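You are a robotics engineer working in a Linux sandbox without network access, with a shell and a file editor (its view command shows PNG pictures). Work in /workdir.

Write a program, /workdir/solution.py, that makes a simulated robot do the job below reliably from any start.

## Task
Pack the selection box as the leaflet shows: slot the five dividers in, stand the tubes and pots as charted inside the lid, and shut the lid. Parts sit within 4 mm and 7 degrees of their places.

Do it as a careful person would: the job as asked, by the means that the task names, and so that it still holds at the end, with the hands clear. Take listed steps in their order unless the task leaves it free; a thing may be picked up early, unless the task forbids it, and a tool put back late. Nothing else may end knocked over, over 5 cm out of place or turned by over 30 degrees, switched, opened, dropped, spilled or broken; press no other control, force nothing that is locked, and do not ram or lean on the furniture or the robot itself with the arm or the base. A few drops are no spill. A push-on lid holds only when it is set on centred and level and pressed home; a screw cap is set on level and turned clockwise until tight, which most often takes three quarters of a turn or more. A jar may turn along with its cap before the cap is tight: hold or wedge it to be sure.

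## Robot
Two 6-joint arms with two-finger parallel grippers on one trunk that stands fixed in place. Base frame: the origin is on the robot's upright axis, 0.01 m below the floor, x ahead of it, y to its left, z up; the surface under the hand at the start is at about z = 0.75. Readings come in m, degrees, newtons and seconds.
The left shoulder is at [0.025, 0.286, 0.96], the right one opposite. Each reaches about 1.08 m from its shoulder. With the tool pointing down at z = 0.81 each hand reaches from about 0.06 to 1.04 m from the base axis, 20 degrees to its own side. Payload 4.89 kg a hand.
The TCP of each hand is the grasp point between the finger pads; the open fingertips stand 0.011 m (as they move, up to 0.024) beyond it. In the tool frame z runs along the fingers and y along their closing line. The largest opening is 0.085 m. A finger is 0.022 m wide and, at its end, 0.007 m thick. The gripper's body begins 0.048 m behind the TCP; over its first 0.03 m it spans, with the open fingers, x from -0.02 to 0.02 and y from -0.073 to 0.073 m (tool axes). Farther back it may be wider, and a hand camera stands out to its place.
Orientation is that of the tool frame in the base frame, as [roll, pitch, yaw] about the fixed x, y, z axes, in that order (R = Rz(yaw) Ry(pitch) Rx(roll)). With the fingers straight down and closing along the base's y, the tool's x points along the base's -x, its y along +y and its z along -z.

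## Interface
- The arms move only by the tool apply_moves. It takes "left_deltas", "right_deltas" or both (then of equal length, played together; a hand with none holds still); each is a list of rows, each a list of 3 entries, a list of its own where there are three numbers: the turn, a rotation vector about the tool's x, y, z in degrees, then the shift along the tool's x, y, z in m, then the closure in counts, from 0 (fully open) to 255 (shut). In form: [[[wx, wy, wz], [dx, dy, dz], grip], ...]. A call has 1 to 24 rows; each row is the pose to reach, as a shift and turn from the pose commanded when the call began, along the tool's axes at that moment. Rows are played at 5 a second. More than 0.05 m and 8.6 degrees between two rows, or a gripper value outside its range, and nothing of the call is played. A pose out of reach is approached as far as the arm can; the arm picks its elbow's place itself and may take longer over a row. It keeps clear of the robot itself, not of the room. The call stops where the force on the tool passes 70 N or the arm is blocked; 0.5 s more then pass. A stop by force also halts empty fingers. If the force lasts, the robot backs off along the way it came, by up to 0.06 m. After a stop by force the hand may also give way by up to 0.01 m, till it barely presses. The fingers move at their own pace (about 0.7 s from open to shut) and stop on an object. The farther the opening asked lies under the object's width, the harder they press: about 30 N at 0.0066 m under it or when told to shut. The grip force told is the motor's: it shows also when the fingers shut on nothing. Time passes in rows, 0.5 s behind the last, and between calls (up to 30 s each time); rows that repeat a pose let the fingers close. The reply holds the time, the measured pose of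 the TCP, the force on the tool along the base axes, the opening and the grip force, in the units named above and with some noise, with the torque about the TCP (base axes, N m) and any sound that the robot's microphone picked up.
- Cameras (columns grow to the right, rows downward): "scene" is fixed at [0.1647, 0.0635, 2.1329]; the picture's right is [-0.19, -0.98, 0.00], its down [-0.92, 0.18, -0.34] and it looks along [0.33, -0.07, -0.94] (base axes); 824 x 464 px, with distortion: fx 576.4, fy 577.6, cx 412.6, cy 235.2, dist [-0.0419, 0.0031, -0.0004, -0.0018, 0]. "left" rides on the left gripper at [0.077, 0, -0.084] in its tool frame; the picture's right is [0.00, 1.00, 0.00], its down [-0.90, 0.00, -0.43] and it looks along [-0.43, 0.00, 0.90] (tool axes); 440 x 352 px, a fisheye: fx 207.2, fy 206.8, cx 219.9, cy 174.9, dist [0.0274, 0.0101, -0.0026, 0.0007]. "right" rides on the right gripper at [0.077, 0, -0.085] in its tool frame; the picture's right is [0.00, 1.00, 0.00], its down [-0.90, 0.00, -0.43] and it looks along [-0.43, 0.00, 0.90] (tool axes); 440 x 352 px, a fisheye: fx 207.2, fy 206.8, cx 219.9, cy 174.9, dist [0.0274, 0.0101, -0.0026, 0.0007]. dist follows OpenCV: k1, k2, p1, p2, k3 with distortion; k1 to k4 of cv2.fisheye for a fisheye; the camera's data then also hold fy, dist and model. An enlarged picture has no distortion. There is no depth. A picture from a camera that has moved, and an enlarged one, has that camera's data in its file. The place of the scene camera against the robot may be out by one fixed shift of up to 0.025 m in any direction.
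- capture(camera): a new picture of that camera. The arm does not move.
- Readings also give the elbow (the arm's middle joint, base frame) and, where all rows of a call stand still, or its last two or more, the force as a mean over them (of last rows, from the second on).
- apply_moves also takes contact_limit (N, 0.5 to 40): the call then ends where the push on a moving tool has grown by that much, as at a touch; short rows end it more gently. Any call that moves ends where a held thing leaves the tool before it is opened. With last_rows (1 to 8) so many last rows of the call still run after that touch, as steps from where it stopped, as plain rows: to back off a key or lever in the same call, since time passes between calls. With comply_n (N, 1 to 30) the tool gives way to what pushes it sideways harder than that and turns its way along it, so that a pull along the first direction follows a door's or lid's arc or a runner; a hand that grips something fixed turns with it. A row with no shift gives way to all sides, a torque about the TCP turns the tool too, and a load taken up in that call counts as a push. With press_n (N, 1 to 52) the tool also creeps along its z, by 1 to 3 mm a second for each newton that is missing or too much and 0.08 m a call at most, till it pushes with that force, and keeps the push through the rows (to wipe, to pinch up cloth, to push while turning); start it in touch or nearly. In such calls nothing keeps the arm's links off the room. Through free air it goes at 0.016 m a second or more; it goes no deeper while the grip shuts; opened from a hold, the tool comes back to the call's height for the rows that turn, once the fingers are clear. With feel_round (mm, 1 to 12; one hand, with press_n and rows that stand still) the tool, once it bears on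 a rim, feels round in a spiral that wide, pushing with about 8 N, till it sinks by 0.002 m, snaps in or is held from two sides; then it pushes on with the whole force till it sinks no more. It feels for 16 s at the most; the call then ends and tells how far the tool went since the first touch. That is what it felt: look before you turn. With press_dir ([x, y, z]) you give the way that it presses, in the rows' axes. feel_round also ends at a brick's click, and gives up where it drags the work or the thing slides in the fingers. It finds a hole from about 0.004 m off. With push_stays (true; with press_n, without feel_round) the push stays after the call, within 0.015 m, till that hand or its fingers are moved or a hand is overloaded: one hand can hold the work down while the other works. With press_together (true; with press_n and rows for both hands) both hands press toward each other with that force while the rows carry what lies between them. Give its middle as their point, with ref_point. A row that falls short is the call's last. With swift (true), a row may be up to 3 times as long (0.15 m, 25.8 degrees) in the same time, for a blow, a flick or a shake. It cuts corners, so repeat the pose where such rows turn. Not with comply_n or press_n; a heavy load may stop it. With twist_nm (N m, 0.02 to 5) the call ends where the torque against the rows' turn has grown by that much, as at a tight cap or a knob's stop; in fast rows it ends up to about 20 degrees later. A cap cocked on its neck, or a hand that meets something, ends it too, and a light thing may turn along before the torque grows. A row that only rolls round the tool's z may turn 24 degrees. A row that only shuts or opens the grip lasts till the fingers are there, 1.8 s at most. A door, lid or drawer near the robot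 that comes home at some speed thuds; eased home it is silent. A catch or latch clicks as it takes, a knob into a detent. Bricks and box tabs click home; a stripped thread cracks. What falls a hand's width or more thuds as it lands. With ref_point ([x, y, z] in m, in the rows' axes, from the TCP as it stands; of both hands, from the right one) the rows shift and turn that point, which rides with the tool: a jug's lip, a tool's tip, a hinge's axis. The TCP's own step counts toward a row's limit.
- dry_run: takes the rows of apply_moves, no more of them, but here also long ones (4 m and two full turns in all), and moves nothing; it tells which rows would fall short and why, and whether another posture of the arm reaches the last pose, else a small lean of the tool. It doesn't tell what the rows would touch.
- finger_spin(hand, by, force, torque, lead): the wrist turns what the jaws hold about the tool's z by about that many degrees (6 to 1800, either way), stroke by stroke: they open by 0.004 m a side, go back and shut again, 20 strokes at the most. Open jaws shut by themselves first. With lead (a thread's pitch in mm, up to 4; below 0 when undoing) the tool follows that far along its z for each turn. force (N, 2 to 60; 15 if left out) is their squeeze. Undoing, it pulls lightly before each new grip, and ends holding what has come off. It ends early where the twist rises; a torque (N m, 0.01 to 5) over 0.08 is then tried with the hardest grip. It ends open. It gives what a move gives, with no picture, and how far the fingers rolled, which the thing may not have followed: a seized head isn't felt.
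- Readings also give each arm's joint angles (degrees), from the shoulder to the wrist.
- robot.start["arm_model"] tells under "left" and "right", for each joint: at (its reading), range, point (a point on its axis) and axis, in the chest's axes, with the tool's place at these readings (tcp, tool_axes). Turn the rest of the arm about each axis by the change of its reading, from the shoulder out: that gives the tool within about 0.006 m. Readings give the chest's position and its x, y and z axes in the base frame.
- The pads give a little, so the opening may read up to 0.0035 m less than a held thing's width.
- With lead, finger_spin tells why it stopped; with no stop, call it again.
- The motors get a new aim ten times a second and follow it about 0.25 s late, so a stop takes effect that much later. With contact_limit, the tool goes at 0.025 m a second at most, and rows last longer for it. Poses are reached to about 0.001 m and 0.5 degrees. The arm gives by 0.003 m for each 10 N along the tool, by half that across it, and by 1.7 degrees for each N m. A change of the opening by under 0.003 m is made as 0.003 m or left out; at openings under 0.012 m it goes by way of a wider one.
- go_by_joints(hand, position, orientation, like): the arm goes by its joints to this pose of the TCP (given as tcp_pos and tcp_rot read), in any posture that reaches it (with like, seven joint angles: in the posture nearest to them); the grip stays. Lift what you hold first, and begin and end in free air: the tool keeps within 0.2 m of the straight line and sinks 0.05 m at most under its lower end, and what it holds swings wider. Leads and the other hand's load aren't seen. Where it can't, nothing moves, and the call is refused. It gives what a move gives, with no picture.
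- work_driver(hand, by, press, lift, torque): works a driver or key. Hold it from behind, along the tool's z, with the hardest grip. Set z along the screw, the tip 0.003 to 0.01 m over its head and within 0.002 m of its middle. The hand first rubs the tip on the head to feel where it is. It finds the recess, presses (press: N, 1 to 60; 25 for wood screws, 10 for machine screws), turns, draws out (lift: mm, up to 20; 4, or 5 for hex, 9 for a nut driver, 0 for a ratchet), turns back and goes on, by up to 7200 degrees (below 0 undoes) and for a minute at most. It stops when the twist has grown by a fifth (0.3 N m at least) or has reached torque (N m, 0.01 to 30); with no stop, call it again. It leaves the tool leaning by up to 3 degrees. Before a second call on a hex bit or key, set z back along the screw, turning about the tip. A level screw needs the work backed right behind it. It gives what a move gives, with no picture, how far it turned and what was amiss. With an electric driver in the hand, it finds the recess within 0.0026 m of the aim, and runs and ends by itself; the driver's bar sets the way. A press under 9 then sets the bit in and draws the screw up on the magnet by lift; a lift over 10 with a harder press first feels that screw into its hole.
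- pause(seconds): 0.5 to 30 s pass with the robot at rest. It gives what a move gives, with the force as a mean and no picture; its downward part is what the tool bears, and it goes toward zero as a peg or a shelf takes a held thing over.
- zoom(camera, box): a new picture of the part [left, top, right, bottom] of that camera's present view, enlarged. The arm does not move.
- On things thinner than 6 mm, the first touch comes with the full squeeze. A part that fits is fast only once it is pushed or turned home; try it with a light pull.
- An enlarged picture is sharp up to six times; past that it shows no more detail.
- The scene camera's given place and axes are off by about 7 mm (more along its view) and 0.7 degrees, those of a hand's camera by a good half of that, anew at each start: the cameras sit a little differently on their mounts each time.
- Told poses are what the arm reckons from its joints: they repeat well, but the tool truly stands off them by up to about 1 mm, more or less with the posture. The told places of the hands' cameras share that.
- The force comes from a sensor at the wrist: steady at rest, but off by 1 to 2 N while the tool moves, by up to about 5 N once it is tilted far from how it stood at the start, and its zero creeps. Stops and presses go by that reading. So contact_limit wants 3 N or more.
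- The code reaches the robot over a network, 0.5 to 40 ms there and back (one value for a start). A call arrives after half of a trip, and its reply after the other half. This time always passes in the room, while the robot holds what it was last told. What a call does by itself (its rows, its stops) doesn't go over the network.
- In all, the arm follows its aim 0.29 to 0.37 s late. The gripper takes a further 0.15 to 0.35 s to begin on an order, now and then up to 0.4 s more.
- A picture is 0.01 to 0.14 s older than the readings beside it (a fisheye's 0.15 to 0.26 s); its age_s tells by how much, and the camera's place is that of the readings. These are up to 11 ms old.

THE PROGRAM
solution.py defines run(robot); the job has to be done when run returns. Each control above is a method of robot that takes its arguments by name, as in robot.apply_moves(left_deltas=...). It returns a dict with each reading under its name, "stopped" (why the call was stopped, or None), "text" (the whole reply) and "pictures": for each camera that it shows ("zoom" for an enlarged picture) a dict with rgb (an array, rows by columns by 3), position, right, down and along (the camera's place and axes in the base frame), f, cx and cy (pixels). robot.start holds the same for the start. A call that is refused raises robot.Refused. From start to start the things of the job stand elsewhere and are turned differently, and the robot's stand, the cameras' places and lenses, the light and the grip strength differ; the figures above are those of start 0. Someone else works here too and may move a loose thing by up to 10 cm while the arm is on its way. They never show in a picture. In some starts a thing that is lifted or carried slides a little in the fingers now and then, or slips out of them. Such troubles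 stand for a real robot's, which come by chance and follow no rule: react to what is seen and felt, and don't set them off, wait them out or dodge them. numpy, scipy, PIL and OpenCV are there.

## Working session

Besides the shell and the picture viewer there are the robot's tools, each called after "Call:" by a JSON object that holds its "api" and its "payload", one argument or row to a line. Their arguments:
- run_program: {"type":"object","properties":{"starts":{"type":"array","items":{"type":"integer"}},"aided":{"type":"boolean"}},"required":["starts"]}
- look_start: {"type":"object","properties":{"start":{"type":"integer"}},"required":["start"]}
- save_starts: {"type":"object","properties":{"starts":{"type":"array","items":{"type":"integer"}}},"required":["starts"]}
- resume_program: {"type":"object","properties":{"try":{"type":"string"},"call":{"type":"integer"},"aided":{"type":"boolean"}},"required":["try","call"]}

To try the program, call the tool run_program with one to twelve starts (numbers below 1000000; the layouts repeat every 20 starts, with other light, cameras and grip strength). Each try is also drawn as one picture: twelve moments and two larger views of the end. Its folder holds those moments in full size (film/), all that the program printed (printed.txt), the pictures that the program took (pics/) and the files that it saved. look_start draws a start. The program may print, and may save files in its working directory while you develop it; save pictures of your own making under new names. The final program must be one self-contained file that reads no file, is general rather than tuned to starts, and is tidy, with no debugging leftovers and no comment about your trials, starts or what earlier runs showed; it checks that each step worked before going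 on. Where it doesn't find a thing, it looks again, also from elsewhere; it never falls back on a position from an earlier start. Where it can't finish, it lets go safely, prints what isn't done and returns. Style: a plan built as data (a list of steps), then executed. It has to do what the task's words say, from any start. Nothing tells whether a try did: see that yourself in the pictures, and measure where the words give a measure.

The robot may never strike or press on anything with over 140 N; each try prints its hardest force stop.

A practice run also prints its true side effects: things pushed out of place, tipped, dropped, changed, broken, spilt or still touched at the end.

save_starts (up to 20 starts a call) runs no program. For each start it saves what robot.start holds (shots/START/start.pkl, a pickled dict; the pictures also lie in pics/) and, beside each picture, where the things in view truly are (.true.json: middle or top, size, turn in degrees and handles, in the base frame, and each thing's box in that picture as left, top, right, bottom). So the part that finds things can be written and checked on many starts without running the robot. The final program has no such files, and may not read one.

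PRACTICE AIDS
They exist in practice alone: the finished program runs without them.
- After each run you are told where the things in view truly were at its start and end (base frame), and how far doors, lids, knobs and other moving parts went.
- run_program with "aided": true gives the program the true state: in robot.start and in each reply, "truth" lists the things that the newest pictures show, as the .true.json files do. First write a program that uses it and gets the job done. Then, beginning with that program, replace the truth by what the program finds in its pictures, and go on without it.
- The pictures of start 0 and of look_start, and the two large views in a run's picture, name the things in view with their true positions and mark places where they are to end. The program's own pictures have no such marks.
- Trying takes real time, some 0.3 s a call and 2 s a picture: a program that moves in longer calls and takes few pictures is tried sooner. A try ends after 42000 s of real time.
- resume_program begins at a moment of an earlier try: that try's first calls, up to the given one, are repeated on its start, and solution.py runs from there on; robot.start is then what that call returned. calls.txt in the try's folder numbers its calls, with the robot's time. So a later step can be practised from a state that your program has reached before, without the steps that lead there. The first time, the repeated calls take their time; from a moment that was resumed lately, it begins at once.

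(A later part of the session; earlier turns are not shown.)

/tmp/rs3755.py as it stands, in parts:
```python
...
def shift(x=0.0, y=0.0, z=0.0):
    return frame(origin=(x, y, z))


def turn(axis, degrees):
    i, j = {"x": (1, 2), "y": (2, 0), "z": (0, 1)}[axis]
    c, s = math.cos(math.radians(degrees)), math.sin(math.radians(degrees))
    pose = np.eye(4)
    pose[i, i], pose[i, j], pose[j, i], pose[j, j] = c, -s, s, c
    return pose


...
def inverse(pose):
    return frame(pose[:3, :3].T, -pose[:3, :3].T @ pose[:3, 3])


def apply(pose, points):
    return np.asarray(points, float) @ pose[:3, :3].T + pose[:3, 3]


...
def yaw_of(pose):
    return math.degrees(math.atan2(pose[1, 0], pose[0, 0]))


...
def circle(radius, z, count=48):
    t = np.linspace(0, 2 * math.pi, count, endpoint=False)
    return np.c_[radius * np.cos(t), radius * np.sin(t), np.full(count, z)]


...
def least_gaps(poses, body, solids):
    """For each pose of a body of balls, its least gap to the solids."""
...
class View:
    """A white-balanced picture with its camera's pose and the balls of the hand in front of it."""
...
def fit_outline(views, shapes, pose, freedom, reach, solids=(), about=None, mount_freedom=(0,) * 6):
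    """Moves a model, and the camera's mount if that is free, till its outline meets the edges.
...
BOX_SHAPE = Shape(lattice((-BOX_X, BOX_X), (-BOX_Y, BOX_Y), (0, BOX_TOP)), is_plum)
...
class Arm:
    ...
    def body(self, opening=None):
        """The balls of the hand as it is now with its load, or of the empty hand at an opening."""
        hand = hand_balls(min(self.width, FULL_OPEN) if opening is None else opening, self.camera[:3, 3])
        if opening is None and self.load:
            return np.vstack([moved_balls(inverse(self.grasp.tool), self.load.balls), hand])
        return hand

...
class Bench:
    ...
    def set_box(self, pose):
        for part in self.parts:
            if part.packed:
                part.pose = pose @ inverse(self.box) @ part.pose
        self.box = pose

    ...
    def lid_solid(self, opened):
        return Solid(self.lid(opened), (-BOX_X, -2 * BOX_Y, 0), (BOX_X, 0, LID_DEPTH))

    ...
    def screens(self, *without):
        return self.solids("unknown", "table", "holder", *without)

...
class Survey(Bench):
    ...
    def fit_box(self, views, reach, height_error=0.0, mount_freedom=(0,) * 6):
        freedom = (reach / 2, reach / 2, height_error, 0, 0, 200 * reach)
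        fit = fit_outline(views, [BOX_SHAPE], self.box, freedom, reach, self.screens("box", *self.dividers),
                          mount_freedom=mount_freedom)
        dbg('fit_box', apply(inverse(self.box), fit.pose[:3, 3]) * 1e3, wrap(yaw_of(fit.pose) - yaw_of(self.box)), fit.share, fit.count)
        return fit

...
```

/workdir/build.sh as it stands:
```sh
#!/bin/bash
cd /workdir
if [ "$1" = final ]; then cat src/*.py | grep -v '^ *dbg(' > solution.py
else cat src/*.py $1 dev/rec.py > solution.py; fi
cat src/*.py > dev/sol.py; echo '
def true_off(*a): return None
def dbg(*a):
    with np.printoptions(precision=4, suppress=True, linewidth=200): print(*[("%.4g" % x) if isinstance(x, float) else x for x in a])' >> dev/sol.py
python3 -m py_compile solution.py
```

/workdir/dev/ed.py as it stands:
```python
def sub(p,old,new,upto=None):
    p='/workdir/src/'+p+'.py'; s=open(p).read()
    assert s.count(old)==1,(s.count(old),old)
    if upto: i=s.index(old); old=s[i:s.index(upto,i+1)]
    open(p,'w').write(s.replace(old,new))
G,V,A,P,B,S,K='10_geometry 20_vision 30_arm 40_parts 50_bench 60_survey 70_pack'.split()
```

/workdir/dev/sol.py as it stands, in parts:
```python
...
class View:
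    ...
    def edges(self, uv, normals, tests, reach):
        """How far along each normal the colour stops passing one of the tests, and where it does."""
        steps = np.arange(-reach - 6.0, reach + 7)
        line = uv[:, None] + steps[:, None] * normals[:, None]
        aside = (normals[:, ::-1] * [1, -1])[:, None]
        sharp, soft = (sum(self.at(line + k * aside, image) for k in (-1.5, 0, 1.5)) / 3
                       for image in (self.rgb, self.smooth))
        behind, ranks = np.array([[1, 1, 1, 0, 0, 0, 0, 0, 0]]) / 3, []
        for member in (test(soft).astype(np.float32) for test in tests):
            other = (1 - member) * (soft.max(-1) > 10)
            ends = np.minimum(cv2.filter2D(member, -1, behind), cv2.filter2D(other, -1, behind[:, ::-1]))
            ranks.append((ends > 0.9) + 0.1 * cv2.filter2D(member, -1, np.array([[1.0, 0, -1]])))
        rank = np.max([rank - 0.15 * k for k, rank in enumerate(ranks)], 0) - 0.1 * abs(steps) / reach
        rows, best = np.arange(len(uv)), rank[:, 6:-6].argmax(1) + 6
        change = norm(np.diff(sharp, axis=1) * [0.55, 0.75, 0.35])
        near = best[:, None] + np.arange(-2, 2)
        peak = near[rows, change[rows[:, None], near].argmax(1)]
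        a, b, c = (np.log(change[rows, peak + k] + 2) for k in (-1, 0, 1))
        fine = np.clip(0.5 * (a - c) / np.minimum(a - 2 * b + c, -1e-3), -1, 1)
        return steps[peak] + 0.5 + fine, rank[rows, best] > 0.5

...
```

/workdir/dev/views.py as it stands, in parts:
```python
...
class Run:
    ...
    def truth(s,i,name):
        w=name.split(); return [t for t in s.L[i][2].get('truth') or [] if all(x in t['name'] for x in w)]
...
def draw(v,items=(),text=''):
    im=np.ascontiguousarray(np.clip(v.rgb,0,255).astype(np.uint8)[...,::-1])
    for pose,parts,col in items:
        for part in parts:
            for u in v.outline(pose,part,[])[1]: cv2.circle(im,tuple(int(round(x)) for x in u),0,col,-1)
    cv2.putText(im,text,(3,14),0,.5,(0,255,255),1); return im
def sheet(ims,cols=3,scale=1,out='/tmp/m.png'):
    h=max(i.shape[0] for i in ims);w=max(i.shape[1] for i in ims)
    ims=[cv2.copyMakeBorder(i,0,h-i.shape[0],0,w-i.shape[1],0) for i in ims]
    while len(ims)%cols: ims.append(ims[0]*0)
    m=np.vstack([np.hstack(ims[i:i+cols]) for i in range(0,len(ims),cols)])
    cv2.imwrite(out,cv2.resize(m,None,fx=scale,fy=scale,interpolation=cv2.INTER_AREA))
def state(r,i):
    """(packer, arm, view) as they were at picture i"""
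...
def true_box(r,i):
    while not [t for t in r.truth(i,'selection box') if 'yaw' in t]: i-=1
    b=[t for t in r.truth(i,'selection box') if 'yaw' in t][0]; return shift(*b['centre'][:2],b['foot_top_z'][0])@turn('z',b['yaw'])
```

View /tmp/m.png

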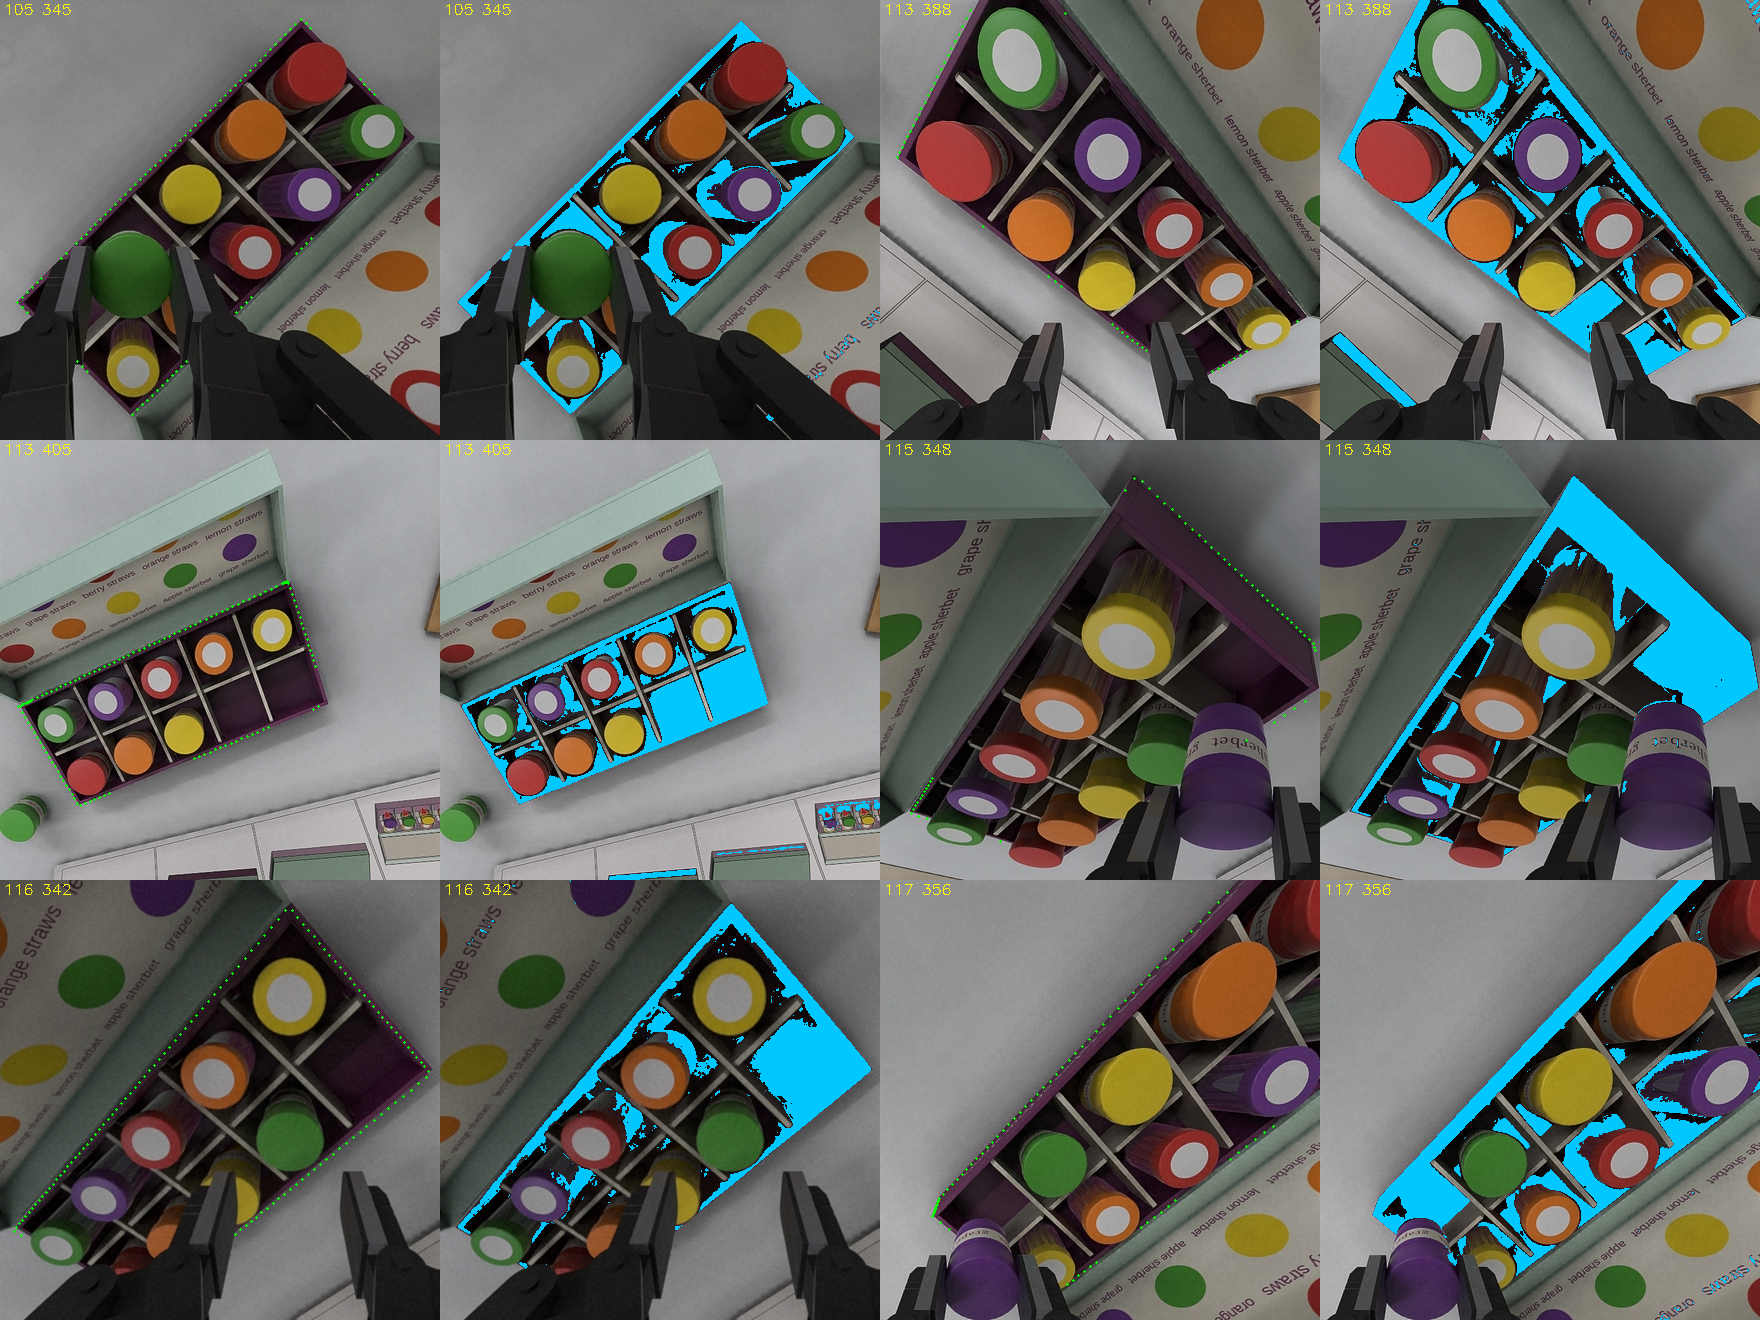

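```bash
cd /workdir && cat > dev/t9.py <<'E'
from views import *
import os
sol.dbg=lambda *a:None
np.set_printoptions(precision=1,suppress=True,linewidth=200)
rng=np.random.default_rng(1)
for d in sorted(glob.glob('runs/01[12]*/snap.pkl')):
    r=Run(os.path.dirname(d)); state(r,r.idx[0]); rows=[]
    for i,g in r.snap.items():
        if g['caller'][0]=='put_in' and not ('113' in d and i>388):
            p,a,v=state(r,i); T=true_box(r,i); T[2,3]=p.table
            p.set_box(T@shift(*rng.normal(size=2)*.0012)@turn('z',rng.normal()*.3))
            f=p.fit_box([v],.005); E=inverse(T)@f.pose
            rows.append((i,a.side,*E[:2,3]*1e3,yaw_of(E),f.share,f.count))
    R=np.array(rows); print(d[5:17],len(R),'L',R[R[:,1]>0,2:4].mean(0),R[R[:,1]>0,2:4].std(0),'R',R[R[:,1]<0,2:4].mean(0),R[R[:,1]<0,2:4].std(0),'share %.2f'%R[:,5].min(),R[:,6].min())
    for x in R:
        if abs(x[2:4]).max()>2 or x[5]<.75: print('    ',x[:5],round(x[5],2),x[6])
E
python3 dev/t9.py 2>/dev/null
python3 - <<'E'
import sys; sys.path.insert(0,'dev')
from ed import *
sub(V,"            ranks.append((ends > 0.9) + 0.1 * cv2.filter2D(member, -1, np.array([[1.0, 0, -1]])))\n",
'''            beyond = np.clip(np.cumsum(member[:, ::-1], 1)[:, ::-1] - 2, 0, 2)
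            ranks.append((ends > 0.9) + 0.1 * (cv2.filter2D(member, -1, np.array([[1.0, 0, -1]])) - beyond))
''')
sub(V,'the colour stops passing one of the tests, and where it does."""','the colour last passes one of the tests, and where it does so."""')
E
./build.sh; echo; python3 dev/t9.py 2>/dev/null; grep -h mount runs/012_start116/log.txt runs/012_start115/log.txt
```

```text
011_start107 36 L [0.2 0.4] [0.7 0.5] R [-0.2  0.7] [0.4 0.4] share 0.00 0.0
     [180.    1.    2.5   0.7   0. ] 1.0 55.0
     [269.    1.   -0.   -1.5  -0.1] 0.0 0.0
     [288.   -1.   -1.3   0.2  -0.1] 0.0 0.0
     [368.    1.   -0.    0.5   0.1] 0.0 0.0
     [425.   -1.   -0.2   1.3   0.1] 0.69 22.0
011_start114 32 L [-0.2 -0.7] [0.6 0.5] R [-0.   0.4] [1.1 1.1] share 0.00 0.0
     [252.    1.   -1.1  -0.5   0.5] 0.0 0.0
     [273.   -1.   -0.    1.1  -0.1] 0.0 0.0
     [291.   -1.    0.8   2.4   0.1] 0.0 0.0
     [309.   -1.    0.1  -0.    0.1] 0.0 0.0
     [346.   -1.    3.4   1.1  -0.3] 0.0 0.0
     [373.   -1.    0.4  -0.6   0.4] 0.67 14.0
     [382.   -1.   -1.9   1.3   0.1] 0.0 0.0
012_start105 31 L [0.2 0.3] [0.4 0.3] R [0.2 0.4] [0.4 0.2] share 0.88 63.0
012_start111 20 L [0.5 0.2] [0.2 0.2] R [0.4 0.5] [0.1 0.3] share 0.83 61.0
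012_start113 28 L [nan nan] [nan nan] R [ 0.1 -0.2] [0.9 0.8] share 0.73 40.0
     [77.  -1.   2.3 -0.8 -0.5] 0.81 88.0
     [111.   -1.   -2.3   0.4  -0.9] 0.81 88.0
     [121.   -1.   -2.6   0.6  -0.1] 0.73 61.0
012_start115 31 L [0.3 0.2] [0.8 0.4] R [-0.7  1.8] [0.3 0.6] share 0.77 30.0
     [76.   1.   2.4 -0.4  0.1] 0.82 93.0
     [212.   -1.   -0.4   2.3  -0.1] 0.77 43.0
     [230.   -1.   -1.5   2.4  -0.3] 0.97 37.0
     [239.   -1.   -1.3   2.4  -0.3] 1.0 46.0
     [248.   -1.   -1.2   2.8  -0.3] 0.89 33.0
     [257.   -1.   -1.1   2.6  -0.2] 1.0 43.0
     [377.   -1.   -0.4   2.   -0.1] 0.88 46.0
012_start116 30 L [ 0.2 -0.2] [0.7 0.5] R [1.5 0.3] [0.2 0.4] share 0.78 18.0
012_start117 32 L [-0.6 -0.4] [0.3 0.4] R [0.4 0.2] [0.7 0.3] share 0.80 54.0

011_start107 36 L [0.2 0.4] [0.7 0.5] R [-0.2  0.7] [0.4 0.4] share 0.00 0.0
     [180.    1.    2.5   0.7   0. ] 1.0 55.0
     [269.    1.   -0.   -1.5  -0.1] 0.0 0.0
     [288.   -1.   -1.3   0.2  -0.1] 0.0 0.0
     [368.    1.   -0.    0.5   0.1] 0.0 0.0
     [425.   -1.   -0.2   1.3   0.1] 0.69 22.0
011_start114 32 L [-0.2 -0.7] [0.6 0.5] R [-0.   0.4] [1.1 1.1] share 0.00 0.0
     [252.    1.   -1.1  -0.5   0.5] 0.0 0.0
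     [273.   -1.   -0.    1.1  -0.1] 0.0 0.0
     [291.   -1.    0.8   2.4   0.1] 0.0 0.0
     [309.   -1.    0.1  -0.    0.1] 0.0 0.0
     [346.   -1.    3.4   1.1  -0.3] 0.0 0.0
     [373.   -1.    0.4  -0.6   0.4] 0.67 14.0
     [382.   -1.   -1.9   1.3   0.1] 0.0 0.0
012_start105 31 L [0.2 0.3] [0.4 0.3] R [0.2 0.4] [0.4 0.2] share 0.88 63.0
012_start111 20 L [0.5 0.2] [0.2 0.2] R [0.4 0.5] [0.1 0.3] share 0.83 61.0
012_start113 28 L [nan nan] [nan nan] R [ 0.1 -0.2] [0.9 0.8] share 0.73 40.0
     [77.  -1.   2.3 -0.8 -0.5] 0.81 88.0
     [111.   -1.   -2.3   0.4  -0.9] 0.81 88.0
     [121.   -1.   -2.6   0.6  -0.1] 0.73 61.0
012_start115 31 L [0.3 0.2] [0.8 0.4] R [-0.7  1.8] [0.3 0.6] share 0.77 30.0
     [76.   1.   2.4 -0.4  0.1] 0.82 93.0
     [212.   -1.   -0.4   2.3  -0.1] 0.77 43.0
     [230.   -1.   -1.5   2.4  -0.3] 0.97 37.0
     [239.   -1.   -1.3   2.4  -0.3] 1.0 46.0
     [248.   -1.   -1.2   2.8  -0.3] 0.89 33.0
     [257.   -1.   -1.1   2.6  -0.2] 1.0 43.0
     [377.   -1.   -0.4   2.   -0.1] 0.88 46.0
012_start116 30 L [ 0.2 -0.2] [0.7 0.5] R [1.5 0.3] [0.2 0.4] share 0.78 18.0
012_start117 32 L [-0.6 -0.4] [0.3 0.4] R [0.4 0.2] [0.7 0.3] share 0.80 54.0
[24] mount [ 1.2165 -3.1959  2.5674] [-0.1844  0.1426 -0.2175] box [0.707  0.0424 0.7364] 97.88
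[41] mount [-3.0344 -4.7802 -6.2523] [-0.2128  0.2794  0.0031] box [0.7079 0.0414 0.7367] 97.67
[24] mount [ 6.6731  0.5357 -2.2   ] [ 0.2262 -0.0011 -0.0575] box [ 0.7722 -0.0935  0.7339] 81.74
[42] mount [-0.1802 -5.6365 -3.4736] [ 0.1356  0.1657 -0.2879] box [ 0.7727 -0.0933  0.7344] 81.95
```

```bash
cd /workdir && cat > dev/t7.py <<'E'
from views import *
ims=[]; E=View.edges; G=[]
def edges(s,uv,n,t,r):
    o,ok=E(s,uv,n,t,r); G.append((uv,uv+o[:,None]*n,ok)); return o,ok
View.edges=edges
for s,i,reach in ((113,121,.005),(113,388,.005),(113,405,.03),(115,348,.005),(116,342,.005),(115,248,.005)):
    r=Run(f'runs/012_start{s}'); p,a,v=state(r,i); G.clear(); T=true_box(r,i)
    print(s,i,'prior',(inverse(T)@p.box)[:3,3]*1e3); f=p.fit_box([v],reach); print('   ',(inverse(T)@f.pose)[:3,3]*1e3)
    im=draw(v,text=f'{s} {i}'); uv,q,ok=G[0]
    for u,w,k in zip(uv,q,ok):
        cv2.circle(im,tuple(int(round(x)) for x in u),0,(0,255,0) if k else (0,0,255),-1)
        if k: cv2.circle(im,tuple(int(round(x)) for x in w),1,(255,255,0),-1)
    ims.append(im)
sheet(ims,3,1.2)
E
python3 dev/t7.py
```

```text
113 121 prior [0.6925079  0.84372807 0.08143805]
fit_box [-3.3124 -0.2584  0.    ] -0.2204 0.7431 81
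    [-2.61946068  0.57932104  0.08143805]
113 388 prior [-0.66846435 -0.16547407  0.08143805]
fit_box [-3.1541  2.0548  0.    ] 0.4815 0.4767 41
    [-3.85498231  1.947546    0.08143805]
113 405 prior [45.9537941  -3.63989114  0.08143805]
fit_box [ 6.7445 -2.9754  0.    ] 5.34 0.5492 67
    [3.95572248e+01 2.42193049e-02 8.14380546e-02]
115 348 prior [-1.41233534  1.74854857 -0.5573207 ]
fit_box [ 5.707  -5.6289  0.    ] 2.727 0.55 44
    [ 4.34503264 -4.0480064  -0.5573207 ]
116 342 prior [ 3.44239695  1.7729757  -0.27322901]
fit_box [3.7989 2.7305 0.    ] -0.9437 0.6562 42
    [ 7.31401256  4.5568059  -0.27322901]
115 248 prior [-1.30276703  2.36252296 -0.5573207 ]
fit_box [0.0513 0.4101 0.    ] -0.0177 0.8947 34
    [-1.24964096  2.77240002 -0.5573207 ]
```

View /tmp/m.png

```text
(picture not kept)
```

```bash
cd /workdir && cat > dev/t7.py <<'E'
from views import *
np.set_printoptions(precision=2,suppress=True,linewidth=200)
sol.dbg=lambda *a:None
for s,i in ((113,111),(113,121),(113,379),(113,388),(115,348),(116,333),(116,342),(115,248),(105,345),(117,347),(117,356)):
    r=Run(f'runs/012_start{s}'); p,a,v=state(r,i); T=true_box(r,i); b=r.truth(i,'selection box')
    pic=list(r.L[i][2]['pictures'].values())[0]
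    print(s,i,[(t['centre'],t.get('tilt'),t.get('yaw')) for t in b][:1],r.L[i][1]['box'],'f',round(pic['f'],1),pic['cx'],pic['cy'],pic.get('age_s'),'prior',(inverse(T)@p.box)[:3,3]*1e3)
    f=fit_outline([v],[BOX_SHAPE],T,(.005,)*3+(2,2,2),.008,p.screens('box',*p.dividers)); E=inverse(T)@f.pose
    print('     6dof',E[:3,3]*1e3,Rotation.from_matrix(E[:3,:3]).as_rotvec(degrees=True),round(f.share,2),'lidgap',least_gaps([a.pose],a.body(),[p.lid_solid(112.5)])*1e3,'eye in tool',apply(inverse(a.pose),pic['position'])*1e3)
E
python3 dev/t7.py
```

```text
113 111 [([0.81, -0.246, 0.749], 0, 83.0)] [117, 75, 320, 277] f 382.2 223.4 216.9 0.212 prior [ 0.54 -0.98  0.08]
     6dof [-2.29  0.58 -0.01] [ 0.54  0.15 -0.94] 0.82 lidgap [35.84] eye in tool [ 77.31  -1.38 -84.21]
113 121 [([0.81, -0.249, 0.749], 0, 82.0)] [120, 76, 319, 275] f 391.9 220.9 218.1 0.219 prior [0.69 0.84 0.08]
     6dof [-2.67  0.78 -0.16] [ 0.85  0.17 -0.23] 0.83 lidgap [37.52] eye in tool [ 77.52  -1.28 -84.27]
113 379 [([0.81, -0.247, 0.749], 0, 82.0)] [94, 23, 340, 265] f 267.8 226.6 286.4 0.218 prior [-0.06 -0.44  0.08]
     6dof [0.81 0.25 0.1 ] [-0.02 -0.19 -0.47] 1.0 lidgap [50.] eye in tool [ 77.52  -1.12 -84.14]
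113 388 [([0.81, -0.247, 0.749], 0, 82.0)] [96, 23, 339, 260] f 272.0 225.4 291.6 0.216 prior [-0.67 -0.17  0.08]
     6dof [0.61 0.29 0.04] [-0.06 -0.08 -0.47] 1.0 lidgap [50.] eye in tool [ 77.38  -1.24 -84.15]
115 348 [([0.774, -0.091, 0.751], 0, 82.0)] [79, 57, 253, 236] f 396.1 362.6 298.8 0.156 prior [-1.41  1.75 -0.56]
     6dof [-0.97  1.13 -1.68] [ 0.38  0.13 -0.27] 0.89 lidgap [48.54] eye in tool [ 77.39  -1.38 -84.33]
116 333 [([0.707, 0.039, 0.753], 0, 98.0)] [83, 57, 296, 272] f 329.4 291.9 245.7 0.226 prior [ 2.13  0.22 -0.27]
     6dof [ 1.5  -0.22 -0.67] [-0.41  0.1  -0.07] 0.96 lidgap [50.] eye in tool [ 77.52  -1.48 -84.11]
116 342 [([0.708, 0.039, 0.753], 0, 98.0)] [85, 60, 296, 273] f 335.4 289.7 240.8 0.208 prior [ 3.44  1.77 -0.27]
     6dof [ 2.03  0.78 -0.81] [-0.23  0.07  0.01] 1.0 lidgap [50.] eye in tool [ 77.58  -1.12 -84.19]
115 248 [([0.774, -0.091, 0.751], 0, 82.0)] [65, 21, 264, 219] f 312.6 358.1 357.2 0.182 prior [-1.3   2.36 -0.56]
     6dof [-0.66  1.56 -1.81] [ 0.03 -0.16 -0.1 ] 0.89 lidgap [21.06] eye in tool [ 77.8   -1.36 -84.39]
105 345 [([0.588, 0.04, 0.755], 0, -57.0)] [154, 68, 371, 291] f 303.6 125.0 208.5 0.18 prior [2.06 0.57 0.26]
     6dof [ 0.51  0.1  -0.01] [ 0.3  -0.09 -0.17] 0.93 lidgap [50.] eye in tool [ 75.63   0.49 -85.03]
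117 347 [([0.626, 0.074, 0.756], 0, -78.0)] [168, 21, 374, 227] f 303.6 94.2 345.3 0.216 prior [ 2.22 -0.5   0.88]
     6dof [-0.42 -0.65  0.4 ] [-0.09 -0.12 -0.21] 0.97 lidgap [50.] eye in tool [ 75.55   0.25 -85.44]
117 356 [([0.626, 0.074, 0.756], 0, -78.0)] [167, 21, 374, 228] f 302.3 95.6 343.8 0.218 prior [ 2.22 -0.82  0.88]
     6dof [-0.38 -0.68  0.44] [-0.07 -0.06 -0.17] 0.92 lidgap [50.] eye in tool [ 75.62   0.37 -85.31]
```

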